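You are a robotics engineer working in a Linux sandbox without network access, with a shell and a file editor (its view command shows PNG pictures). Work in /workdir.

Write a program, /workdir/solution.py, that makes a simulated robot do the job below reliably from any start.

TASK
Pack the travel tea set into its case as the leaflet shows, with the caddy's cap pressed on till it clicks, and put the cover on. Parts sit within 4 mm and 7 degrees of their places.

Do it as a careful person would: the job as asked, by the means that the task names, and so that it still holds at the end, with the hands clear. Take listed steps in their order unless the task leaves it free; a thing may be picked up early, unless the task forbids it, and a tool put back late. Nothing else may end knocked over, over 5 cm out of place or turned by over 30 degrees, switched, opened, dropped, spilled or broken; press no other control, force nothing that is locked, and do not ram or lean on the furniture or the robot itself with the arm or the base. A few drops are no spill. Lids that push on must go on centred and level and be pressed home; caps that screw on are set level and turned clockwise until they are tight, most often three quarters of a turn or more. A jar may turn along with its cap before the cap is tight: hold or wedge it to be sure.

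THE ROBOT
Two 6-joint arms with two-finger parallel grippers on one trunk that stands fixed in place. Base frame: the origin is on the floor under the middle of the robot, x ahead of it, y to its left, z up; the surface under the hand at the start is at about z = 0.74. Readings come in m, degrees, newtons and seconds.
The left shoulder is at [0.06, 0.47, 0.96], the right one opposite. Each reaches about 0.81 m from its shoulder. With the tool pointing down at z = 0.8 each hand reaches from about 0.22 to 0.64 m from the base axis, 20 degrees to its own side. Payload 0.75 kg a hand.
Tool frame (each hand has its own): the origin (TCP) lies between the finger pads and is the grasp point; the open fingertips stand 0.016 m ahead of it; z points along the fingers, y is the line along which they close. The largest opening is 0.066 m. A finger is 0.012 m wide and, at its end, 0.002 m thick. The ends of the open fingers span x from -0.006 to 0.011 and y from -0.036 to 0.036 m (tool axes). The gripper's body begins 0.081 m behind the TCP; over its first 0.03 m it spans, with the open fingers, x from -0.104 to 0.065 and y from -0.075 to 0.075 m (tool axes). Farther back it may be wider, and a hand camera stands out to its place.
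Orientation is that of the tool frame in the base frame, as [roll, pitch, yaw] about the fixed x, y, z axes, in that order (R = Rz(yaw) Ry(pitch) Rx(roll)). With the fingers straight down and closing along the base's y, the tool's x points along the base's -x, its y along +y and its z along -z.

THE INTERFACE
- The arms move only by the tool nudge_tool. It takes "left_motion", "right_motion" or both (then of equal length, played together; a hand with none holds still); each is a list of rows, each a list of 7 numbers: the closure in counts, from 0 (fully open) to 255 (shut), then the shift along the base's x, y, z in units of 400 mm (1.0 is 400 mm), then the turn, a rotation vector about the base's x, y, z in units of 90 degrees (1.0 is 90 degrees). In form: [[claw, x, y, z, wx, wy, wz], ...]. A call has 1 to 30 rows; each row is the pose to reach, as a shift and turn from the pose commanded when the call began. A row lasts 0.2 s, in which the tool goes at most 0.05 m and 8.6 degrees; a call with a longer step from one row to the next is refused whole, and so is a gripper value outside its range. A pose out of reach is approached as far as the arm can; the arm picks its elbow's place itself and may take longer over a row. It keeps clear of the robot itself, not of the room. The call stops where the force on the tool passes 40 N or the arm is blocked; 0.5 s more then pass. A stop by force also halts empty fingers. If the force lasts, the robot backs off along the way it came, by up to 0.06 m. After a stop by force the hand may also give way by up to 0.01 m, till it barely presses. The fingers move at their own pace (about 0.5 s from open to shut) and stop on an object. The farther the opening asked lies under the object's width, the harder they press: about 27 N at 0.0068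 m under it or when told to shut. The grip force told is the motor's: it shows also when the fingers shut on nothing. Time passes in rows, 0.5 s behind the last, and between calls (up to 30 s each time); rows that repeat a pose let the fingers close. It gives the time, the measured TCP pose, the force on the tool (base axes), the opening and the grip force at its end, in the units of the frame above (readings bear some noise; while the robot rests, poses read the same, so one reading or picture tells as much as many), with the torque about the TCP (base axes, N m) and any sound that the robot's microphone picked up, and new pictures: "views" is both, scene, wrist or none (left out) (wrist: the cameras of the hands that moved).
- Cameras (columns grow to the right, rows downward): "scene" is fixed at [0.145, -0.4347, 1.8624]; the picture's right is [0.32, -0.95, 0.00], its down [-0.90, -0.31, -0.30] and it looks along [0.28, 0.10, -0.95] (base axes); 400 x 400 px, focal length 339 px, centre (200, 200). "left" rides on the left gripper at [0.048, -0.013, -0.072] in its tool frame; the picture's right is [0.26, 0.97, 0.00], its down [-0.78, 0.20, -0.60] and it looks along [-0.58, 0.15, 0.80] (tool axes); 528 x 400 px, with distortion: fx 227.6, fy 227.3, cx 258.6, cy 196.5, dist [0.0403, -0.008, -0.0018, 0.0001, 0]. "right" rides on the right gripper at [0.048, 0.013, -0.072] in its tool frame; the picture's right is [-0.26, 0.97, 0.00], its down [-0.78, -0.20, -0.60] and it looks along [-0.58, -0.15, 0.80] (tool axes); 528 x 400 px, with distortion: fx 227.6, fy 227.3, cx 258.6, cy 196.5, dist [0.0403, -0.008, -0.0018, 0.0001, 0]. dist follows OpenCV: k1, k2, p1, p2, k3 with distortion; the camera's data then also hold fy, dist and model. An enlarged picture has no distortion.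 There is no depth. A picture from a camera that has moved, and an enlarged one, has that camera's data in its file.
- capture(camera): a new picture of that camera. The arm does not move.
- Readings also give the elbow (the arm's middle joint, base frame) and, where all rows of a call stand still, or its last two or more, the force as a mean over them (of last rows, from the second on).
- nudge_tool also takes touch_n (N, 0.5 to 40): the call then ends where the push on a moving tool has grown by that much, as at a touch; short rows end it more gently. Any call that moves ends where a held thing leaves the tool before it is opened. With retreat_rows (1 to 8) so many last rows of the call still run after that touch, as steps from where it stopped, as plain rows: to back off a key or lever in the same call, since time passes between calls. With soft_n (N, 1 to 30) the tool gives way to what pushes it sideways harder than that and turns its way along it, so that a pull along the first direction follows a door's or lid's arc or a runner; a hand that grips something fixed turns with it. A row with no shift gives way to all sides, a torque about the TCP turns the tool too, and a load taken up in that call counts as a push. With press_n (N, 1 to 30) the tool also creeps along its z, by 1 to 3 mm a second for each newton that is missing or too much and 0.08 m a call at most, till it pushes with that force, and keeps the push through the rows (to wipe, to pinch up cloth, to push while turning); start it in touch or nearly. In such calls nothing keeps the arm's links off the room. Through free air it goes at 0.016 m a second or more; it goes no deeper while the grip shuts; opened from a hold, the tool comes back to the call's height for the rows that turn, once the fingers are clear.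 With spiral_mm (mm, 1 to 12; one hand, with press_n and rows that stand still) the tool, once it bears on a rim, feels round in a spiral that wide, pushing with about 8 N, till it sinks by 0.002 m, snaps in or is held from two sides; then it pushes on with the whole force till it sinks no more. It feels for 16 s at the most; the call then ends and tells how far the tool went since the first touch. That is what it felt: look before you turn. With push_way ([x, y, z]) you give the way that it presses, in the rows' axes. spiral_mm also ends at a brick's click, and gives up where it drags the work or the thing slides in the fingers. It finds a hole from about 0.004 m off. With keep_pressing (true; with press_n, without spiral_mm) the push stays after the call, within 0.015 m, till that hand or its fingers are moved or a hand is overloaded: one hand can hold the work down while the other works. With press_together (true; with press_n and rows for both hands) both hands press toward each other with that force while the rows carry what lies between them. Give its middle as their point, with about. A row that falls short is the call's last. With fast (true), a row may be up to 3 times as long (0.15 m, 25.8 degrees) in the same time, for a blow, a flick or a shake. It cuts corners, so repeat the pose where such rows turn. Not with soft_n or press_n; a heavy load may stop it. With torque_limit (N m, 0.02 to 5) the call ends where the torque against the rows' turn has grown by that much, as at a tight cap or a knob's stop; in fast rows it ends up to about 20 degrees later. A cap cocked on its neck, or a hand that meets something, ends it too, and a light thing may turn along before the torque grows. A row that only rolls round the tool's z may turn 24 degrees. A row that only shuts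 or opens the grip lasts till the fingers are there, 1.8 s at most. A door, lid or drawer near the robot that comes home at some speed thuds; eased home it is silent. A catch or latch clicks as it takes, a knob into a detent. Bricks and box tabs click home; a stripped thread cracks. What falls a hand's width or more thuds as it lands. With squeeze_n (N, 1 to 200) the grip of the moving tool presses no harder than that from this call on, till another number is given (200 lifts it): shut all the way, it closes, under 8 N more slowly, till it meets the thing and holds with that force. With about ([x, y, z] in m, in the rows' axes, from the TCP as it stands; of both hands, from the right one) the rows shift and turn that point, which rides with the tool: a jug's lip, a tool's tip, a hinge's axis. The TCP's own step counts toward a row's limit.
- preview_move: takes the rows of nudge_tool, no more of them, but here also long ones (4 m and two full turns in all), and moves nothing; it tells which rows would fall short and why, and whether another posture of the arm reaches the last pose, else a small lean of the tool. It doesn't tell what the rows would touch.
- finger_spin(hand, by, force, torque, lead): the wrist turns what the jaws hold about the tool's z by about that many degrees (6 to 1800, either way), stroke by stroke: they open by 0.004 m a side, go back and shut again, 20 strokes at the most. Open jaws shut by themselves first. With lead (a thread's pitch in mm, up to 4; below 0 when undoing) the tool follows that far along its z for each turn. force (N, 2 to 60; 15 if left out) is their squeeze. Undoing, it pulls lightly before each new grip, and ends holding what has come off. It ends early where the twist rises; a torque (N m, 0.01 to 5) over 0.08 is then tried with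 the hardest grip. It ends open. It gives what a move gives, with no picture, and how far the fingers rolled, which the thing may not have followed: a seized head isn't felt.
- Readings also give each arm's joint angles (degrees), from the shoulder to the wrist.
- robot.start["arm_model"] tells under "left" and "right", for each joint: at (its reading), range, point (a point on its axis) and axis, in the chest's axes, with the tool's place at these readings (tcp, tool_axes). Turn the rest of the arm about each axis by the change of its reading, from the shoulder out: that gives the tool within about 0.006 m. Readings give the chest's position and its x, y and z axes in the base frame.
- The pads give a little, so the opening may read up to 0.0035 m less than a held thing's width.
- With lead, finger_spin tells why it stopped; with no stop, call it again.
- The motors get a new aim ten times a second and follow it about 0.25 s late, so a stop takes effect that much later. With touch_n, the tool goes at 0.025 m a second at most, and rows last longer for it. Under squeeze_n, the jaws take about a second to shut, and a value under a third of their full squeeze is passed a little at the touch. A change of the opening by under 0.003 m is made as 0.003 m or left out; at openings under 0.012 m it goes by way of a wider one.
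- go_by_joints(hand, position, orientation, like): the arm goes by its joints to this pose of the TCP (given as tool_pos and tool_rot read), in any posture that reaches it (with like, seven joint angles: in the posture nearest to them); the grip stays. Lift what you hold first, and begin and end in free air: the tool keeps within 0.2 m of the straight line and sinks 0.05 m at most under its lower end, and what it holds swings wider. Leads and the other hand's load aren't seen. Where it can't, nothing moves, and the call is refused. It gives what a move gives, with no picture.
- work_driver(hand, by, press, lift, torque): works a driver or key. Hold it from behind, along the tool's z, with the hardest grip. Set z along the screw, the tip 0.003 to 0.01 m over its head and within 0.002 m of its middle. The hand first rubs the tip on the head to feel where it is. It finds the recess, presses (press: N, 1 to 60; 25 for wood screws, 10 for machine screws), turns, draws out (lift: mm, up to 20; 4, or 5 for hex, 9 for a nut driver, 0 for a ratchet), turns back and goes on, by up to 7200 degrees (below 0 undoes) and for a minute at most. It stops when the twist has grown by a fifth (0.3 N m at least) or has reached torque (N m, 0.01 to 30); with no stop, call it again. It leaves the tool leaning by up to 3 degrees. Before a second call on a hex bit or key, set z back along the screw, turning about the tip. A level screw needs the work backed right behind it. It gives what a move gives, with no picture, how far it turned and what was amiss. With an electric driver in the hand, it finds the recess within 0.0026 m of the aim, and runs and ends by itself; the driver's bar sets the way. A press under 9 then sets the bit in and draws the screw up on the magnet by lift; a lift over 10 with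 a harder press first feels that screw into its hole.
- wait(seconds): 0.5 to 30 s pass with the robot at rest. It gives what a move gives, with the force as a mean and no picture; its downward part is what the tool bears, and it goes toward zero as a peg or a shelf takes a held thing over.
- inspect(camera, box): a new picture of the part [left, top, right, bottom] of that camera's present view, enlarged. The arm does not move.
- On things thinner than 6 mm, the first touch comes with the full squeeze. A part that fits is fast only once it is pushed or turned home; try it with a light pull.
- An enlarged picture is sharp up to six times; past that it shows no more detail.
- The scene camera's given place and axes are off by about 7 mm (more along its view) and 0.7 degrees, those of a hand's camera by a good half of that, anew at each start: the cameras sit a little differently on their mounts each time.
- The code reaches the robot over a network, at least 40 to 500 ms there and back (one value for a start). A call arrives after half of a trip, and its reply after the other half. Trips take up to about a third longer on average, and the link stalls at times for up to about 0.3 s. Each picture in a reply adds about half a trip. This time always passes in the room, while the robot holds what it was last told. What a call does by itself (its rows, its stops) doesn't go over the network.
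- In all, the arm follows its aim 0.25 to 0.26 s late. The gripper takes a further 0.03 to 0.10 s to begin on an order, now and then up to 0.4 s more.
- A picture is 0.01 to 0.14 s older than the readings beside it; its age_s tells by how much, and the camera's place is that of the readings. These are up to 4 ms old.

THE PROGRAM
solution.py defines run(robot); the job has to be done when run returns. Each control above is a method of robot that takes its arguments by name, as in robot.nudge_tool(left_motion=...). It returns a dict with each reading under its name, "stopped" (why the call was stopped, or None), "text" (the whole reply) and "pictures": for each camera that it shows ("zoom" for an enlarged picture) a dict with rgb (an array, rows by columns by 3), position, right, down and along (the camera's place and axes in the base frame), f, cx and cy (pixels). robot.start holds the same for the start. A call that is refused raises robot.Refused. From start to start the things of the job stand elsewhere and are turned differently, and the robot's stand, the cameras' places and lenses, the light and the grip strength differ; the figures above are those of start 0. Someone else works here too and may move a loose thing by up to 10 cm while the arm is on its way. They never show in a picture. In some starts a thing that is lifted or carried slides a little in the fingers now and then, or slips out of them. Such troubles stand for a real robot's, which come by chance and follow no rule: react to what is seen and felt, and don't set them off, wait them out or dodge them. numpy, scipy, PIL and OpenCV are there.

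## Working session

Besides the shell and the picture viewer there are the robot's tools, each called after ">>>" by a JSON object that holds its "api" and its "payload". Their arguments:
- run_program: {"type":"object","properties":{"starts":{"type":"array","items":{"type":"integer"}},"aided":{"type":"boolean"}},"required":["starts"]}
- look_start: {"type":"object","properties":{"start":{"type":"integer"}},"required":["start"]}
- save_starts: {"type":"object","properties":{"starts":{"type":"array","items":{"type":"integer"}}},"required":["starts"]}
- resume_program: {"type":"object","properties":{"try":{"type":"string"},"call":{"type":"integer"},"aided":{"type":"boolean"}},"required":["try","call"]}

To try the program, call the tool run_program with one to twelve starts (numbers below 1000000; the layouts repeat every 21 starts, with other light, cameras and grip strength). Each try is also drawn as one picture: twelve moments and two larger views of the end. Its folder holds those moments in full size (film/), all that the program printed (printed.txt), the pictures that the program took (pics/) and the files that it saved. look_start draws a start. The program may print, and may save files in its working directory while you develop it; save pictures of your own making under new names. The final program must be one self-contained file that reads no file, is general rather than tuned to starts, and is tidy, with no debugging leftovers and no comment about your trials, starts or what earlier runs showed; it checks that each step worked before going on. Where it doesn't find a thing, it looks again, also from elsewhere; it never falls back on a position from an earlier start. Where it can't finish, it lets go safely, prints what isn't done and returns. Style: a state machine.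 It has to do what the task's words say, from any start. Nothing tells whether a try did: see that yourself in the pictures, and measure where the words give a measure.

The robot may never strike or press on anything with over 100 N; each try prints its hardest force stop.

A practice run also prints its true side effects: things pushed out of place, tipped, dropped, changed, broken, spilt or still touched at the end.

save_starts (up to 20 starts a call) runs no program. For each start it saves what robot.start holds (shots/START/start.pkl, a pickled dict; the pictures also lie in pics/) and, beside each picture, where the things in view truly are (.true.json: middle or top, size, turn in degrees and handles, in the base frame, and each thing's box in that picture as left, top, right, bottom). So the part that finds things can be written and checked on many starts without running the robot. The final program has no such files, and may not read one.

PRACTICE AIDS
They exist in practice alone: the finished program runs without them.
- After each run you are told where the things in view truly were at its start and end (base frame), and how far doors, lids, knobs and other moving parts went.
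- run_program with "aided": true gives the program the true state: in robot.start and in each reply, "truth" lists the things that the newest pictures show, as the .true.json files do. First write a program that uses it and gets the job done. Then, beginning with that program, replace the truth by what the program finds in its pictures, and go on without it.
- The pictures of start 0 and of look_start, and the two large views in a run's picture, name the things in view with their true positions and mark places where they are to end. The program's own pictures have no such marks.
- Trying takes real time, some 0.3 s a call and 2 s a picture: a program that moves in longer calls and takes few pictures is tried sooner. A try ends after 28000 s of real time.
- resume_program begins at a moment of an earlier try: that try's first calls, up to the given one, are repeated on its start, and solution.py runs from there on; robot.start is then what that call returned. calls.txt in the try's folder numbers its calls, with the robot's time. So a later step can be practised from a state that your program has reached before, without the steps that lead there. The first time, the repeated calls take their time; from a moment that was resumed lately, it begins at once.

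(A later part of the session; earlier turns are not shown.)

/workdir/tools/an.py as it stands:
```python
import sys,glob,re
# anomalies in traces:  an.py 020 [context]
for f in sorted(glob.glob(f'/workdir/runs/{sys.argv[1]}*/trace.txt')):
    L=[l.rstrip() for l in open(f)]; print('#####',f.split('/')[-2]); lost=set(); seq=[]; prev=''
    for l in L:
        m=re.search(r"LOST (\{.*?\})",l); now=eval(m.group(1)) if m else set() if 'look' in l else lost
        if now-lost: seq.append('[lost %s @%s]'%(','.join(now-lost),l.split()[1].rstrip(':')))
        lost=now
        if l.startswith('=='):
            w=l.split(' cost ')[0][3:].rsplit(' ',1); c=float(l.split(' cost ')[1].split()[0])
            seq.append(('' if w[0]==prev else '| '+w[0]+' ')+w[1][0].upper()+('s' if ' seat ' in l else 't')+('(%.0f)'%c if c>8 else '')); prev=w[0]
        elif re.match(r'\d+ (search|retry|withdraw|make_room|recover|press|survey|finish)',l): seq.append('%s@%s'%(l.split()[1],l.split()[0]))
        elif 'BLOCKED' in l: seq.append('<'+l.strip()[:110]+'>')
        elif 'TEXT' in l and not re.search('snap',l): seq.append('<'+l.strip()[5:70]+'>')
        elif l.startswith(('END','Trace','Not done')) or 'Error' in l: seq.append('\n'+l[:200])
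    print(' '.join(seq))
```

>>> {"api": "run_program", "payload": {"starts": [1,18,16,14,58,42,44,47,52,54,55,61], "aided": true}}

```text
start 1: the program ran to its end; ended at 981 s after 572 calls; force stops 0; side effects: none; picture: runs/025_start1/film.png
truly, at the start (base frame, m): fitted tea case middle [0.495, -0.157, 0.753], turned -91.0 degrees; clay brewing pot middle [0.678, 0.139, 0.763], turned 75.0 degrees; sharing pitcher middle [0.58, 0.262, 0.778], turned -90.0 degrees; sealed travel caddy middle [0.675, 0.254, 0.771], turned 175.0 degrees; tasting cup middle [0.348, 0.188, 0.765], turned 116.0 degrees; tasting cup middle [0.42, 0.262, 0.765], turned -90.0 degrees; tasting cup middle [0.343, 0.006, 0.76], turned -150.0 degrees; tasting cup middle [0.499, 0.198, 0.765], turned -89.0 degrees; steel infuser middle [0.5, 0.078, 0.766], turned -90.0 degrees; clay pot lid middle [0.5, 0.262, 0.761], turned -90.0 degrees; bamboo tea scoop middle [0.314, 0.113, 0.755], turned 13.0 degrees; bamboo case cover middle [0.44, -0.528, 0.8], turned -120.0 degrees; travel caddy cap middle [0.564, 0.177, 0.756], turned 79.0 degrees; tea ware board middle [0.46, 0.17, 0.744], turned -90.0 degrees
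truly, at the end (base frame, m): fitted tea case middle [0.495, -0.157, 0.753], turned -91.0 degrees; clay brewing pot middle [0.545, -0.071, 0.773], turned 67.0 degrees; sharing pitcher middle [0.541, -0.164, 0.78], turned -142.0 degrees; sealed travel caddy middle [0.542, -0.25, 0.781], turned 125.0 degrees; tasting cup middle [0.474, -0.055, 0.767], turned 156.0 degrees; tasting cup middle [0.472, -0.122, 0.767], turned -143.0 degrees; tasting cup middle [0.472, -0.192, 0.767], turned 87.0 degrees; tasting cup middle [0.47, -0.259, 0.767], turned -160.0 degrees; clay pot lid middle [0.545, -0.068, 0.813], turned -146.0 degrees; bamboo tea scoop middle [0.424, -0.157, 0.768], turned 89.0 degrees; bamboo case cover middle [0.494, -0.158, 0.81], turned -91.0 degrees; travel caddy cap middle [0.542, -0.25, 0.81], turned -26.0 degrees; checked towel middle [0.394, 0.5, 0.762], its own corners [[0.302, 0.599, 0.771], [0.302, 0.393, 0.774], [0.489, 0.406, 0.746], [0.5, 0.617, 0.746]], 36% lying open; bamboo washing basket middle [0.5, 0.5, 0.777], turned -90.0 degrees; red t-shirt middle [0.599, 0.508, 0.783], its own corners (two of the hem, then the upper outer ends) [[0.518, 0.519, 0.747], [0.607, 0.534, 0.746], [0.618, 0.407, 0.746], [0.545, 0.583, 0.747]], the middle of its top edge [0.687, 0.447, 0.747], 16% lying open
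570 finish cover w=27.6 f=[-0.2 -1.  -5.6]
END calls=573 t=981 cpu=122 wall=1161 left: [] {}

start 18: the program ran to its end; ended at 1050 s after 596 calls; force stops 0; side effects: none; picture: runs/025_start18/film.png
truly, at the start (base frame, m): fitted tea case middle [0.49, -0.145, 0.753], turned -90.0 degrees; clay brewing pot middle [0.58, 0.17, 0.771], turned -90.0 degrees; sharing pitcher middle [0.635, 0.265, 0.775], turned -158.0 degrees; sealed travel caddy middle [0.672, 0.162, 0.771], turned 58.0 degrees; tasting cup middle [0.324, -0.004, 0.757], turned 51.0 degrees; tasting cup middle [0.42, 0.262, 0.765], turned -90.0 degrees; tasting cup middle [0.387, 0.076, 0.765], turned 16.0 degrees; tasting cup middle [0.397, 0.174, 0.765], turned 107.0 degrees; steel infuser middle [0.492, 0.092, 0.766], turned 120.0 degrees; clay pot lid middle [0.497, 0.245, 0.761], turned 28.0 degrees; bamboo tea scoop middle [0.303, 0.199, 0.755], turned 42.0 degrees; bamboo case cover middle [0.456, -0.489, 0.8], turned -47.0 degrees; travel caddy cap middle [0.5, 0.17, 0.756], turned -90.0 degrees; tea ware board middle [0.46, 0.17, 0.744], turned -90.0 degrees; bamboo washing basket middle [0.5, 0.5, 0.777], turned -90.0 degrees; checked towel middle [0.394, 0.5, 0.762], its own corners [[0.302, 0.599, 0.771], [0.302, 0.393, 0.774], [0.489, 0.406, 0.746], [0.5, 0.617, 0.746]], 36% lying open
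truly, at the end (base frame, m): fitted tea case middle [0.49, -0.145, 0.753], turned -90.0 degrees; clay brewing pot middle [0.539, -0.057, 0.773], turned -36.0 degrees; sharing pitcher middle [0.537, -0.15, 0.78], turned 126.0 degrees; sealed travel caddy middle [0.538, -0.236, 0.781], turned -14.0 degrees; tasting cup middle [0.467, -0.042, 0.767], turned 37.0 degrees; tasting cup middle [0.467, -0.111, 0.767], turned -142.0 degrees; tasting cup middle [0.467, -0.179, 0.767], turned -8.0 degrees; tasting cup middle [0.466, -0.247, 0.767], turned 71.0 degrees; steel infuser middle [0.539, -0.055, 0.788], turned 83.0 degrees; clay pot lid middle [0.539, -0.055, 0.813], turned -37.0 degrees; bamboo tea scoop middle [0.42, -0.146, 0.768], turned -90.0 degrees; bamboo case cover middle [0.491, -0.145, 0.81], turned 90.0 degrees; travel caddy cap middle [0.538, -0.236, 0.81], turned -136.0 degrees; checked towel middle [0.394, 0.5, 0.762], its own corners [[0.302, 0.599, 0.771], [0.302, 0.393, 0.774], [0.489, 0.406, 0.746], [0.5, 0.617, 0.746]], 36% lying open; bamboo washing basket middle [0.5, 0.5, 0.777], turned -90.0 degrees
594 finish cover w=27.7 f=[ 0.1 -0.5 -3.9]
END calls=597 t=1050 cpu=121 wall=1212 left: [] {}

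start 16: the program ran to its end; ended at 1146 s after 563 calls; force stops 0; side effects: none; picture: runs/025_start16/film.png
truly, at the start (base frame, m): fitted tea case middle [0.479, -0.276, 0.753], turned -99.0 degrees; clay brewing pot middle [0.659, 0.071, 0.763], turned -121.0 degrees; sharing pitcher middle [0.609, 0.176, 0.778], turned 135.0 degrees; sealed travel caddy middle [0.58, -0.022, 0.779], turned -90.0 degrees; tasting cup middle [0.409, -0.05, 0.765], turned -49.0 degrees; tasting cup middle [0.42, 0.162, 0.765], turned -90.0 degrees; tasting cup middle [0.322, -0.066, 0.765], turned -151.0 degrees; tasting cup middle [0.393, 0.089, 0.765], turned -130.0 degrees; steel infuser middle [0.5, -0.022, 0.766], turned -90.0 degrees; clay pot lid middle [0.5, 0.162, 0.761], turned -90.0 degrees; bamboo tea scoop middle [0.282, 0.071, 0.749], turned 83.0 degrees; bamboo case cover middle [0.515, -0.625, 0.8], turned -165.0 degrees; travel caddy cap middle [0.5, 0.07, 0.756], turned -90.0 degrees; tea ware board middle [0.46, 0.07, 0.744], turned -90.0 degrees
truly, at the end (base frame, m): fitted tea case middle [0.479, -0.276, 0.753], turned -99.0 degrees; clay brewing pot middle [0.539, -0.195, 0.773], turned 113.0 degrees; sharing pitcher middle [0.525, -0.288, 0.78], turned 103.0 degrees; sealed travel caddy middle [0.511, -0.374, 0.781], turned -41.0 degrees; tasting cup middle [0.471, -0.171, 0.767], turned -70.0 degrees; tasting cup middle [0.461, -0.238, 0.767], turned -132.0 degrees; tasting cup middle [0.45, -0.306, 0.767], turned 169.0 degrees; steel infuser middle [0.54, -0.195, 0.788], turned -92.0 degrees; clay pot lid middle [0.54, -0.196, 0.813], turned -148.0 degrees; bamboo tea scoop middle [0.409, -0.264, 0.768],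 turned 81.0 degrees; bamboo case cover middle [0.48, -0.276, 0.81], turned -100.0 degrees; travel caddy cap middle [0.511, -0.374, 0.81], turned -142.0 degrees; checked towel middle [0.394, 0.4, 0.762], its own corners [[0.302, 0.499, 0.771], [0.302, 0.293, 0.774], [0.489, 0.306, 0.746], [0.5, 0.517, 0.746]], 36% lying open
561 finish cover w=27.6 f=[-0.2 -0.5 -5.3]
END calls=564 t=1145 cpu=120 wall=1292 left: [] {}

start 14: the program ran to its end; ended at 1154 s after 588 calls; force stops 0; side effects: none; picture: runs/025_start14/film.png
truly, at the start (base frame, m): fitted tea case middle [0.462, -0.147, 0.753], turned -167.0 degrees; clay brewing pot middle [0.625, 0.172, 0.769], turned 120.0 degrees; sharing pitcher middle [0.597, 0.264, 0.778], turned -53.0 degrees; sealed travel caddy middle [0.579, 0.069, 0.779], turned -87.0 degrees; tasting cup middle [0.419, 0.062, 0.765], turned -87.0 degrees; tasting cup middle [0.411, 0.245, 0.765], turned -87.0 degrees; tasting cup middle [0.274, 0.046, 0.76], turned -88.0 degrees; tasting cup middle [0.425, 0.169, 0.765], turned -5.0 degrees; steel infuser middle [0.499, 0.065, 0.766], turned -87.0 degrees; clay pot lid middle [0.491, 0.249, 0.761], turned -87.0 degrees; bamboo tea scoop middle [0.333, 0.2, 0.755], turned -87.0 degrees; bamboo case cover middle [0.523, -0.518, 0.8], turned -162.0 degrees; travel caddy cap middle [0.495, 0.157, 0.756], turned -87.0 degrees; tea ware board middle [0.455, 0.155, 0.744], turned -87.0 degrees
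truly, at the end (base frame, m): fitted tea case middle [0.462, -0.147, 0.753], turned -167.0 degrees; clay brewing pot middle [0.558, -0.172, 0.773], turned 3.0 degrees; sharing pitcher middle [0.468, -0.192, 0.78], turned -80.0 degrees; tasting cup middle [0.556, -0.101, 0.767], turned -112.0 degrees; tasting cup middle [0.491, -0.115, 0.767], turned -108.0 degrees; tasting cup middle [0.424, -0.132, 0.767], turned -5.0 degrees; steel infuser middle [0.558, -0.172, 0.788], turned -114.0 degrees; clay pot lid middle [0.558, -0.173, 0.813], turned -154.0 degrees; bamboo tea scoop middle [0.446, -0.077, 0.768], turned 13.0 degrees; bamboo case cover middle [0.462, -0.146, 0.81], turned -167.0 degrees; bamboo washing basket middle [0.5, 0.5, 0.777], turned -90.0 degrees
586 finish cover w=27.6 f=[-0.4 -0.8 -5.2]
END calls=589 t=1153 cpu=131 wall=1308 left: [] {}

start 58: the program ran to its end; ended at 942 s after 550 calls; force stops 0; side effects: none; picture: runs/025_start58/film.png
truly, at the start (base frame, m): fitted tea case middle [0.479, -0.276, 0.753], turned -99.0 degrees; clay brewing pot middle [0.659, 0.071, 0.763], turned -121.0 degrees; sharing pitcher middle [0.609, 0.176, 0.778], turned 135.0 degrees; sealed travel caddy middle [0.58, -0.022, 0.779], turned -90.0 degrees; tasting cup middle [0.409, -0.05, 0.765], turned -49.0 degrees; tasting cup middle [0.42, 0.162, 0.765], turned -90.0 degrees; tasting cup middle [0.322, -0.066, 0.765], turned -151.0 degrees; tasting cup middle [0.393, 0.089, 0.765], turned -130.0 degrees; steel infuser middle [0.5, -0.022, 0.766], turned -90.0 degrees; clay pot lid middle [0.5, 0.162, 0.761], turned -90.0 degrees; bamboo tea scoop middle [0.282, 0.071, 0.749], turned 83.0 degrees; bamboo case cover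 middle [0.515, -0.625, 0.8], turned -165.0 degrees; travel caddy cap middle [0.5, 0.07, 0.756], turned -90.0 degrees; tea ware board middle [0.46, 0.07, 0.744], turned -90.0 degrees; checked towel middle [0.394, 0.4, 0.762], its own corners [[0.302, 0.499, 0.771], [0.302, 0.293, 0.774], [0.489, 0.306, 0.746], [0.5, 0.517, 0.746]], 36% lying open; bamboo washing basket middle [0.5, 0.4, 0.777], turned -90.0 degrees
truly, at the end (base frame, m): fitted tea case middle [0.479, -0.276, 0.753], turned -99.0 degrees; clay brewing pot middle [0.54, -0.196, 0.773], turned 165.0 degrees; sharing pitcher middle [0.523, -0.288, 0.78], turned 105.0 degrees; sealed travel caddy middle [0.512, -0.375, 0.781], turned -41.0 degrees; tasting cup middle [0.472, -0.172, 0.767], turned -70.0 degrees; tasting cup middle [0.461, -0.239, 0.767], turned -133.0 degrees; steel infuser middle [0.54, -0.196, 0.788], turned -106.0 degrees; clay pot lid middle [0.54, -0.196, 0.813], turned -147.0 degrees; bamboo case cover middle [0.478, -0.277, 0.81], turned -99.0 degrees; travel caddy cap middle [0.512, -0.375, 0.81], turned -161.0 degrees; checked towel middle [0.394, 0.4, 0.762], its own corners [[0.302, 0.499, 0.771], [0.302, 0.293, 0.774], [0.489, 0.306, 0.746], [0.5, 0.517, 0.746]], 36% lying open
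548 finish cover w=27.7 f=[-0.8 -1.1 -5.9]
END calls=551 t=942 cpu=120 wall=1114 left: [] {}

start 42: the program ran to its end; ended at 829 s after 460 calls; force stops 0; side effects: none; picture: runs/025_start42/film.png
truly, at the start (base frame, m): fitted tea case middle [0.482, -0.362, 0.753], turned -105.0 degrees; clay brewing pot middle [0.676, 0.064, 0.763], turned 24.0 degrees; sharing pitcher middle [0.581, 0.1, 0.778], turned -126.0 degrees; sealed travel caddy middle [0.598, -0.131, 0.779], turned 46.0 degrees; tasting cup middle [0.433, -0.103, 0.765], turned 92.0 degrees; tasting cup middle [0.42, 0.062, 0.765], turned -90.0 degrees; tasting cup middle [0.313, -0.139, 0.765], turned -67.0 degrees; tasting cup middle [0.42, -0.03, 0.765], turned -90.0 degrees; steel infuser middle [0.5, -0.122, 0.766], turned -90.0 degrees; clay pot lid middle [0.5, 0.062, 0.761], turned -90.0 degrees; bamboo tea scoop middle [0.323, 0.012, 0.755], turned -25.0 degrees; bamboo case cover middle [0.473, -0.697, 0.8], turned 178.0 degrees; travel caddy cap middle [0.497, -0.012, 0.756], turned -4.0 degrees; tea ware board middle [0.46, -0.03, 0.744], turned -90.0 degrees; checked towel middle [0.394, 0.3, 0.762], its own corners [[0.302, 0.399, 0.771], [0.302, 0.193, 0.774], [0.489, 0.206, 0.746], [0.5, 0.417, 0.746]], 36% lying open; bamboo washing basket middle [0.5, 0.3, 0.777], turned -90.0 degrees
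truly, at the end (base frame, m): fitted tea case middle [0.482, -0.362, 0.753], turned -105.0 degrees; clay brewing pot middle [0.55, -0.288, 0.773], turned 49.0 degrees; steel infuser middle [0.551, -0.289, 0.788], turned -78.0 degrees; clay pot lid middle [0.551, -0.29, 0.813], turned -102.0 degrees; bamboo case cover middle [0.482, -0.363, 0.81], turned -105.0 degrees; travel caddy cap middle [0.504, -0.463, 0.81], turned -67.0 degrees
458 finish cover w=27.7 f=[ 0.1 -0.3 -6. ]
END calls=461 t=829 cpu=98 wall=1032 left: [] {}

start 44: the program ran to its end; ended at 748 s after 427 calls; force stops 0; side effects: none; picture: runs/025_start44/film.png
truly, at the start (base frame, m): fitted tea case middle [0.48, -0.354, 0.753], turned -86.0 degrees; clay brewing pot middle [0.58, -0.03, 0.771], turned -90.0 degrees; sharing pitcher middle [0.652, -0.014, 0.77], turned -96.0 degrees; sealed travel caddy middle [0.58, -0.122, 0.779], turned -90.0 degrees; tasting cup middle [0.292, -0.198, 0.757], turned -115.0 degrees; tasting cup middle [0.404, 0.052, 0.765], turned 140.0 degrees; tasting cup middle [0.34, -0.122, 0.765], turned -90.0 degrees; tasting cup middle [0.42, -0.03, 0.765], turned -90.0 degrees; steel infuser middle [0.585, 0.069, 0.766], turned -144.0 degrees; clay pot lid middle [0.5, 0.062, 0.761], turned -90.0 degrees; bamboo tea scoop middle [0.34, 0.02, 0.755], turned -90.0 degrees; bamboo case cover middle [0.451, -0.704, 0.8], turned -54.0 degrees; travel caddy cap middle [0.5, -0.03, 0.756], turned -90.0 degrees; tea ware board middle [0.46, -0.03, 0.744], turned -90.0 degrees; checked towel middle [0.394, 0.3, 0.762], its own corners [[0.302, 0.399, 0.771], [0.302, 0.193, 0.774], [0.489, 0.206, 0.746], [0.5, 0.417, 0.746]], 36%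 lying open; bamboo washing basket middle [0.5, 0.3, 0.777], turned -90.0 degrees
truly, at the end (base frame, m): fitted tea case middle [0.48, -0.354, 0.753], turned -86.0 degrees; clay brewing pot middle [0.522, -0.263, 0.773], turned -130.0 degrees; sharing pitcher middle [0.526, -0.357, 0.78], turned 150.0 degrees; tasting cup middle [0.45, -0.253, 0.767], turned -142.0 degrees; steel infuser middle [0.521, -0.264, 0.788], turned 147.0 degrees; clay pot lid middle [0.52, -0.264, 0.813], turned -146.0 degrees; bamboo case cover middle [0.48, -0.353, 0.81], turned 94.0 degrees; travel caddy cap middle [0.533, -0.442, 0.81], turned -126.0 degrees
425 finish cover w=27.7 f=[-0.3 -0.7 -6.3]
END calls=428 t=748 cpu=89 wall=939 left: [] {}

start 47: the program ran to its end; ended at 1059 s after 572 calls; force stops 0; side effects: none; picture: runs/025_start47/film.png
truly, at the start (base frame, m): fitted tea case middle [0.465, -0.171, 0.753], turned 0.0 degrees; clay brewing pot middle [0.669, 0.265, 0.763], turned -90.0 degrees; sharing pitcher middle [0.666, 0.175, 0.77], turned -61.0 degrees; sealed travel caddy middle [0.58, 0.078, 0.779], turned -90.0 degrees; tasting cup middle [0.42, 0.078, 0.765], turned -90.0 degrees; tasting cup middle [0.42, 0.262, 0.765], turned -90.0 degrees; tasting cup middle [0.275, 0.101, 0.76], turned 110.0 degrees; tasting cup middle [0.463, 0.167, 0.765], turned 8.0 degrees; steel infuser middle [0.5, 0.078, 0.766], turned -90.0 degrees; clay pot lid middle [0.5, 0.262, 0.761], turned -90.0 degrees; bamboo tea scoop middle [0.36, 0.175, 0.755], turned 146.0 degrees; bamboo case cover middle [0.437, -0.543, 0.8], turned -52.0 degrees; travel caddy cap middle [0.569, 0.141, 0.756], turned -93.0 degrees; tea ware board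 middle [0.46, 0.17, 0.744], turned -90.0 degrees; checked towel middle [0.394, 0.5, 0.762], its own corners [[0.302, 0.599, 0.771], [0.302, 0.393, 0.774], [0.489, 0.406, 0.746], [0.5, 0.617, 0.746]], 36% lying open; bamboo washing basket middle [0.5, 0.5, 0.777], turned -90.0 degrees
truly, at the end (base frame, m): fitted tea case middle [0.465, -0.171, 0.753], turned 0.0 degrees; clay brewing pot middle [0.378, -0.125, 0.773], turned -135.0 degrees; sharing pitcher middle [0.471, -0.125, 0.78], turned -73.0 degrees; sealed travel caddy middle [0.558, -0.124, 0.781], turned -136.0 degrees; tasting cup middle [0.363, -0.194, 0.767], turned -74.0 degrees; tasting cup middle [0.432, -0.194, 0.767], turned -141.0 degrees; tasting cup middle [0.499, -0.195, 0.767], turned 68.0 degrees; steel infuser middle [0.379, -0.125, 0.788], turned -117.0 degrees; clay pot lid middle [0.378, -0.125, 0.813], turned -157.0 degrees; bamboo tea scoop middle [0.466, -0.241, 0.768], turned 180.0 degrees; bamboo case cover middle [0.466, -0.17, 0.81], turned 0.0 degrees; travel caddy cap middle [0.558, -0.124, 0.81], turned -114.0 degrees; checked towel middle [0.394, 0.5, 0.762], its own corners [[0.302, 0.599, 0.771], [0.302, 0.393, 0.774], [0.489, 0.406, 0.746], [0.5, 0.617, 0.746]], 36% lying open; bamboo washing basket middle [0.5, 0.5, 0.777], turned -90.0 degrees; red t-shirt middle [0.599, 0.507, 0.783], its own corners (two of the hem, then the upper outer ends) [[0.518, 0.519, 0.747], [0.607, 0.534, 0.746], [0.618, 0.407, 0.746], [0.545, 0.583, 0.747]], the middle of its top edge [0.687, 0.447, 0.747], 16% lying open
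570 finish cover w=27.7 f=[ 0.3 -1.4 -5.4]
END calls=573 t=1059 cpu=136 wall=1268 left: [] {('retry', 'cap'): 1}

start 52: the program ran to its end; ended at 994 s after 553 calls; force stops 0; side effects: none; picture: runs/025_start52/film.png
truly, at the start (base frame, m): fitted tea case middle [0.514, -0.263, 0.753], turned -84.0 degrees; clay brewing pot middle [0.576, 0.065, 0.771], turned -90.0 degrees; sharing pitcher middle [0.637, 0.148, 0.774], turned -148.0 degrees; sealed travel caddy middle [0.523, -0.017, 0.779], turned -176.0 degrees; tasting cup middle [0.416, 0.011, 0.765], turned 163.0 degrees; tasting cup middle [0.417, 0.158, 0.765], turned -90.0 degrees; tasting cup middle [0.315, -0.072, 0.765], turned -145.0 degrees; tasting cup middle [0.39, 0.088, 0.765], turned -83.0 degrees; steel infuser middle [0.664, 0.066, 0.758], turned -171.0 degrees; clay pot lid middle [0.497, 0.158, 0.761], turned -90.0 degrees; bamboo tea scoop middle [0.337, 0.117, 0.755], turned -90.0 degrees; bamboo case cover middle [0.48, -0.651, 0.8], turned 170.0 degrees; travel caddy cap middle [0.496, 0.066, 0.756], turned -90.0 degrees; tea ware board middle [0.456, 0.066, 0.744], turned -90.0 degrees; travel tea set leaflet middle [0.805, -0.266, 0.873], turned -92.0 degrees; checked towel middle [0.394, 0.4, 0.762], its own corners [[0.302, 0.499, 0.771], [0.302, 0.293, 0.774], [0.489, 0.306, 0.746], [0.5, 0.517, 0.746]], 36% lying open
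truly, at the end (base frame, m): fitted tea case middle [0.514, -0.263, 0.753], turned -84.0 degrees; clay brewing pot middle [0.551, -0.17, 0.773], turned -158.0 degrees; sharing pitcher middle [0.561, -0.263, 0.78], turned -162.0 degrees; sealed travel caddy middle [0.571, -0.349, 0.781], turned 154.0 degrees; tasting cup middle [0.478, -0.165, 0.767], turned 139.0 degrees; tasting cup middle [0.486, -0.232, 0.767], turned -116.0 degrees; tasting cup middle [0.495, -0.3, 0.767], turned 179.0 degrees; tasting cup middle [0.502, -0.368, 0.767], turned -112.0 degrees; steel infuser middle [0.551, -0.17, 0.788], turned -120.0 degrees; clay pot lid middle [0.552, -0.17, 0.813], turned -156.0 degrees; bamboo tea scoop middle [0.442, -0.27, 0.768], turned 96.0 degrees; bamboo case cover middle [0.514, -0.263, 0.81], turned -83.0 degrees; checked towel middle [0.394, 0.4, 0.762], its own corners [[0.302, 0.499, 0.771], [0.302, 0.293, 0.774], [0.489, 0.306, 0.746], [0.5, 0.517, 0.746]], 36% lying open
551 finish cover w=27.7 f=[-0.2  1.2 -4.7]
END calls=554 t=994 cpu=101 wall=1165 left: [] {}

start 54: the program ran to its end; ended at 1212 s after 655 calls; force stops 0; side effects: none; picture: runs/025_start54/film.png
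truly, at the start (base frame, m): fitted tea case middle [0.502, -0.188, 0.753], turned -80.0 degrees; clay brewing pot middle [0.677, 0.17, 0.763], turned -9.0 degrees; sharing pitcher middle [0.567, 0.306, 0.778], turned 4.0 degrees; sealed travel caddy middle [0.67, 0.294, 0.771], turned 111.0 degrees; tasting cup middle [0.388, 0.087, 0.765], turned 179.0 degrees; tasting cup middle [0.482, 0.251, 0.765], turned -7.0 degrees; tasting cup middle [0.274, 0.043, 0.76], turned 64.0 degrees; tasting cup middle [0.393, 0.17, 0.765], turned 177.0 degrees; steel infuser middle [0.501, 0.079, 0.766], turned -89.0 degrees; clay pot lid middle [0.573, 0.229, 0.761], turned 91.0 degrees; bamboo tea scoop middle [0.341, 0.177, 0.755], turned -86.0 degrees; bamboo case cover middle [0.435, -0.522, 0.8], turned -151.0 degrees; travel caddy cap middle [0.519, 0.152, 0.756], turned -126.0 degrees; tea ware board middle [0.46, 0.17, 0.744], turned -89.0 degrees; checked towel middle [0.394, 0.5, 0.762], its own corners [[0.302, 0.599, 0.771], [0.302, 0.393, 0.774], [0.489, 0.406, 0.746], [0.5, 0.617, 0.746]], 36% lying open; bamboo washing basket middle [0.5, 0.5, 0.777], turned -90.0 degrees
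truly, at the end (base frame, m): fitted tea case middle [0.502, -0.188, 0.753], turned -80.0 degrees; clay brewing pot middle [0.533, -0.094, 0.773], turned -84.0 degrees; sharing pitcher middle [0.551, -0.184, 0.78], turned -21.0 degrees; sealed travel caddy middle [0.565, -0.27, 0.781], turned -5.0 degrees; tasting cup middle [0.462, -0.091, 0.767], turned 164.0 degrees; tasting cup middle [0.473, -0.159, 0.767], turned -74.0 degrees; tasting cup middle [0.485, -0.226, 0.767], turned -25.0 degrees; tasting cup middle [0.495, -0.293, 0.767], turned 152.0 degrees; steel infuser middle [0.534, -0.094, 0.788], turned -91.0 degrees; clay pot lid middle [0.534, -0.094, 0.813], turned 27.0 degrees; bamboo tea scoop middle [0.434, -0.201, 0.768], turned -81.0 degrees; bamboo case cover middle [0.502, -0.189, 0.81], turned -80.0 degrees; travel caddy cap middle [0.565, -0.27, 0.81], turned -170.0 degrees; checked towel middle [0.394, 0.5, 0.762], its own corners [[0.302, 0.599, 0.771], [0.302, 0.393, 0.774], [0.489, 0.406, 0.746], [0.5, 0.617, 0.746]], 36% lying open; bamboo washing basket middle [0.5, 0.5, 0.777], turned -90.0 degrees
653 finish cover w=27.8 f=[-1.7 -0.8 -6. ]
END calls=656 t=1212 cpu=147 wall=1357 left: [] {'blue cup': 3}

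start 55: the program ran to its end; ended at 1192 s after 689 calls; force stops 0; side effects: none; picture: runs/025_start55/film.png
truly, at the start (base frame, m): fitted tea case middle [0.407, -0.239, 0.753], turned -178.0 degrees; clay brewing pot middle [0.673, 0.257, 0.763], turned 155.0 degrees; sharing pitcher middle [0.596, 0.166, 0.778], turned -80.0 degrees; sealed travel caddy middle [0.539, 0.098, 0.779], turned 0.0 degrees; tasting cup middle [0.283, 0.181, 0.761], turned 93.0 degrees; tasting cup middle [0.405, 0.224, 0.765], turned 121.0 degrees; tasting cup middle [0.453, 0.068, 0.765], turned -125.0 degrees; tasting cup middle [0.397, 0.148, 0.765], turned 26.0 degrees; steel infuser middle [0.671, 0.124, 0.758], turned -94.0 degrees; clay pot lid middle [0.5, 0.262, 0.761], turned -90.0 degrees; bamboo tea scoop middle [0.34, 0.22, 0.755], turned -90.0 degrees; bamboo case cover middle [0.454, -0.545, 0.8], turned 140.0 degrees; travel caddy cap middle [0.498, 0.191, 0.756], turned 1.0 degrees; tea ware board middle [0.46, 0.17, 0.744], turned -90.0 degrees; checked towel middle [0.394, 0.5, 0.762], its own corners [[0.302, 0.599, 0.771], [0.302, 0.393, 0.774], [0.489, 0.406, 0.746], [0.5, 0.617, 0.746]], 36% lying open
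truly, at the end (base frame, m): fitted tea case middle [0.407, -0.239, 0.753], turned -178.0 degrees; clay pot lid middle [0.496, -0.282, 0.813], turned -126.0 degrees; bamboo case cover middle [0.407, -0.239, 0.81], turned -178.0 degrees; checked towel middle [0.394, 0.5, 0.762], its own corners [[0.302, 0.599, 0.771], [0.302, 0.393, 0.774], [0.489, 0.406, 0.746], [0.5, 0.617, 0.746]], 36% lying open; bamboo washing basket middle [0.5, 0.5, 0.777], turned -90.0 degrees
687 finish cover w=27.8 f=[ 0.5  0.  -5.3]
END calls=690 t=1192 cpu=112 wall=1301 left: [] {'caddy': 3, 'blocked': 1, ('search', 'caddy'): 2}

start 61: the program ran to its end; ended at 1118 s after 648 calls; force stops 0; side effects: none; picture: runs/025_start61/film.png
truly, at the start (base frame, m): fitted tea case middle [0.473, -0.21, 0.753], turned -85.0 degrees; clay brewing pot middle [0.67, 0.235, 0.763], turned 29.0 degrees; sharing pitcher middle [0.583, 0.3, 0.778], turned 4.0 degrees; sealed travel caddy middle [0.675, 0.13, 0.771], turned 142.0 degrees; tasting cup middle [0.386, 0.091, 0.765], turned -125.0 degrees; tasting cup middle [0.42, 0.262, 0.765], turned -90.0 degrees; tasting cup middle [0.328, 0.01, 0.757], turned 70.0 degrees; tasting cup middle [0.427, 0.181, 0.765], turned 57.0 degrees; steel infuser middle [0.5, 0.078, 0.766], turned -90.0 degrees; clay pot lid middle [0.5, 0.262, 0.761], turned -90.0 degrees; bamboo tea scoop middle [0.289, 0.191, 0.752], turned -103.0 degrees; bamboo case cover middle [0.527, -0.551, 0.8], turned 16.0 degrees; travel caddy cap middle [0.506, 0.152, 0.756], turned 131.0 degrees; tea ware board middle [0.46, 0.17, 0.744], turned -90.0 degrees
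truly, at the end (base frame, m): fitted tea case middle [0.473, -0.21, 0.753], turned -85.0 degrees; clay brewing pot middle [0.512, -0.116, 0.773], turned -2.0 degrees; sharing pitcher middle [0.521, -0.21, 0.78], turned -18.0 degrees; sealed travel caddy middle [0.53, -0.296, 0.781], turned 43.0 degrees; tasting cup middle [0.439, -0.11, 0.767], turned -142.0 degrees; tasting cup middle [0.445, -0.179, 0.767], turned -135.0 degrees; tasting cup middle [0.452, -0.246, 0.767], turned 34.0 degrees; tasting cup middle [0.458, -0.314, 0.767], turned 10.0 degrees; steel infuser middle [0.511, -0.117, 0.788], turned -121.0 degrees; clay pot lid middle [0.511, -0.117, 0.813], turned -118.0 degrees; bamboo tea scoop middle [0.4, -0.217, 0.768], turned 96.0 degrees; bamboo case cover middle [0.472, -0.211, 0.81], turned 95.0 degrees; travel caddy cap middle [0.53, -0.296, 0.81], turned 105.0 degrees; bamboo washing basket middle [0.5, 0.5, 0.777], turned -90.0 degrees
646 finish cover w=27.7 f=[-0.2 -0.5 -5.9]
END calls=649 t=1118 cpu=131 wall=1253 left: [] {'scoop': 3, 'caddy': 3}
```

```bash
cd /workdir/tools && python an.py 025 2>&1 | head -120; python fin.py 025 2>&1 | head -40
```

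```text
##### 025_start1
survey@0 | scoop Rs | green cup Ls | white cup Rs | black cup Lt Rs | blue cup Lt Rs | pitcher Lt Rs | caddy Lt Rs | pot Ls | cap Lt Rs | infuser Rs | lid Lt Rs | cover Rs finish@570 
END calls=573 t=981 cpu=122 wall=1161 left: [] {}
##### 025_start14
survey@0 | scoop Lt Rs | green cup Rs | black cup Ls | blue cup Lt Rs | white cup Ls | pitcher Lt Rs | caddy Lt Rs | pot Lt Rs | cap Lt Rs | infuser Rs | lid Lt Rs | cover Rs finish@586 
END calls=589 t=1153 cpu=131 wall=1308 left: [] {}
##### 025_start16
survey@0 | scoop Rt(12) Rs | green cup Rs | white cup Rs | black cup Rs | blue cup Lt Rs | pitcher Lt Rs | caddy Rs | pot Lt Rs | cap Lt Rs | infuser Rs | lid Lt Rs | cover Rs finish@561 
END calls=564 t=1145 cpu=120 wall=1292 left: [] {}
##### 025_start18
survey@0 | scoop Lt Rs | green cup Rs | white cup Rs | black cup Lt Rs | blue cup Lt Rs | pitcher Lt Rs | pot Ls | caddy Lt Rs | cap Lt Rs | infuser Rs | lid Lt Rs | cover Rs finish@594 
END calls=597 t=1050 cpu=121 wall=1212 left: [] {}
##### 025_start42
survey@0 | scoop Rs | white cup Rs | black cup Rs | green cup Rs | blue cup Rs | caddy Rs | pitcher Lt Rs | pot Lt(21) Rs | cap Rs | infuser Rs | lid Rs | cover Rs finish@458 
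END calls=461 t=829 cpu=98 wall=1032 left: [] {}
##### 025_start44
survey@0 | scoop Rs | green cup Rs | white cup Rs | black cup Rs | blue cup Rs | caddy Rs | pot Rs | pitcher Rs(10) | cap Rs | infuser Lt Rs | lid Rs | cover Rs finish@425 
END calls=428 t=748 cpu=89 wall=939 left: [] {}
##### 025_start47
survey@0 | scoop Lt Rs | green cup Rs | blue cup Lt Rs | black cup Lt Rs | white cup Rs(8) | pot Ls | caddy Lt Rs | pitcher Ls | cap Lt Rs retry@444 | infuser Ls | lid Ls | cover Rs finish@570 
END calls=573 t=1059 cpu=136 wall=1268 left: [] {('retry', 'cap'): 1}
##### 025_start52
survey@0 | scoop Lt Rs | white cup Rs | green cup Rs | black cup Rs | blue cup Lt Rs | caddy Rs | pot Lt Rs | pitcher Lt Rs | cap Rs | infuser Lt Rs | lid Lt Rs | cover Rs finish@551 
END calls=554 t=994 cpu=101 wall=1165 left: [] {}
##### 025_start54
survey@0 | scoop Lt Rs | green cup Rs | blue cup Lt Rs Rs | black cup Lt Rs | white cup Rs(8) | pitcher Lt Rs | caddy Lt Rs | pot Lt Rs | cap Lt Rs | infuser Rs | lid Lt Rs | cover Rs finish@653 
END calls=656 t=1212 cpu=147 wall=1357 left: [] {'blue cup': 3}
##### 025_start55
survey@0 | scoop Lt Rs | white cup Rs | black cup Lt Rs | blue cup Lt Rs | green cup Lt Rs | caddy Lt <306 stopped in row 11 (left hand): the held thing left the tool; > <BLOCKED 306 ('stopped in row 11 (left hand): the held thing left the tool; the commanded pos ['step', 'carry',> recover@306 search@307 [lost caddy @310] Lt Rs | pitcher Lt Rs | pot Lt Rs | cap Lt Rs | infuser Lt Rs | lid Lt Rs | cover Rs finish@687 
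END calls=690 t=1192 cpu=112 wall=1301 left: [] {'caddy': 3, 'blocked': 1, ('search', 'caddy'): 2}
##### 025_start58
survey@0 | scoop Lt(10) Rs | green cup Rs | white cup Rs | black cup Rs | blue cup Lt Rs | pitcher Lt Rs | caddy Rs | pot Lt Rs | cap Lt Rs | infuser Rs | lid Lt Rs | cover Rs finish@548 
END calls=551 t=942 cpu=120 wall=1114 left: [] {}
##### 025_start61
survey@0 | scoop Lt Lt Rs | white cup Rs | green cup Rs | blue cup Lt Rs | black cup Lt Rs | pitcher Lt Rs | pot Lt Rs | caddy Lt withdraw@403 Lt Rs | cap Lt Rs | infuser Rs | lid Lt Rs | cover Rs finish@646 
END calls=649 t=1118 cpu=131 wall=1253 left: [] {'scoop': 3, 'caddy': 3}
_start1  sco 1.3 gre 1.1 blu 0.6 whi 2.0 bla 0.7 pot 1.9 pit 1.5 cad 1.6 cap 1.6 inf 1.7(2.0) lid 2.4(3.0) cov 1.4 case moved 0
start14  sco 0.3 gre 0.1 blu 1.7 whi 0.7 bla 1.8 pot 1.0 pit 1.9 cad 1.5 cap 1.5 inf 1.0(0.0) lid 0.3(1.0) cov 1.0 case moved 0
start16  sco 1.0 gre 0.7 blu 0.7 whi 0.2 bla 1.5 pot 1.4 pit 0.5 cad 0.2 cap 0.2 inf 1.6(1.0) lid 0.9(1.4) cov 1.0 case moved 0
start18  sco 1.8 gre 1.3 blu 0.8 whi 0.8 bla 0.2 pot 2.0 pit 0.0 cad 1.4 cap 1.4 inf 2.8(2.0) lid 2.8(2.0) cov 1.0 case moved 0
start42  sco 1.2 gre 0.5 blu 1.0 whi 0.9 bla 0.5 pot 1.2 pit 1.5 cad 0.4 cap 0.4 inf 0.8(1.4) lid 1.2(2.2) cov 1.0 case moved 0
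start44  sco 1.0 gre 1.2 blu 0.8 whi 0.7 bla 2.0 pot 1.3 pit 1.8 cad 0.6 cap 0.6 inf 1.1(1.4) lid 1.3(2.2) cov 1.0 case moved 0
start47  sco 1.8 gre 0.8 blu 1.3 whi 0.2 bla 1.6 pot 1.4 pit 1.4 cad 1.0 cap 1.0 inf 2.2(1.0) lid 1.4(0.0) cov 1.4 case moved 0
start52  sco 1.0 gre 1.9 blu 0.8 whi 1.3 bla 1.5 pot 0.8 pit 0.3 cad 0.9 cap 0.9 inf 0.8(0.0) lid 0.7(1.0) cov 0.0 case moved 0
start54  sco 2.5 gre 1.3 blu 0.5 whi 0.7 bla 1.3 pot 0.8 pit 2.0 cad 0.9 cap 0.9 inf 1.3(1.0) lid 1.3(1.0) cov 1.0 case moved 0
start55  sco 0.7 gre 1.2 blu 1.5 whi 1.4 bla 0.8 pot 1.0 pit 1.2 cad 1.1 cap 1.1 inf 1.6(2.2) lid 1.1(1.0) cov 0.0 case moved 0
start58  sco 1.6 gre 0.7 blu 0.4 whi 1.2 bla 1.1 pot 0.9 pit 1.7 cad 1.2 cap 1.2 inf 0.9(0.0) lid 0.9(0.0) cov 1.4 case moved 0
start61  sco 1.9 gre 1.5 blu 1.5 whi 0.3 bla 0.4 pot 2.2 pit 1.2 cad 2.7 cap 2.7 inf 1.7(1.4) lid 1.7(1.4) cov 1.4 case moved 0
```

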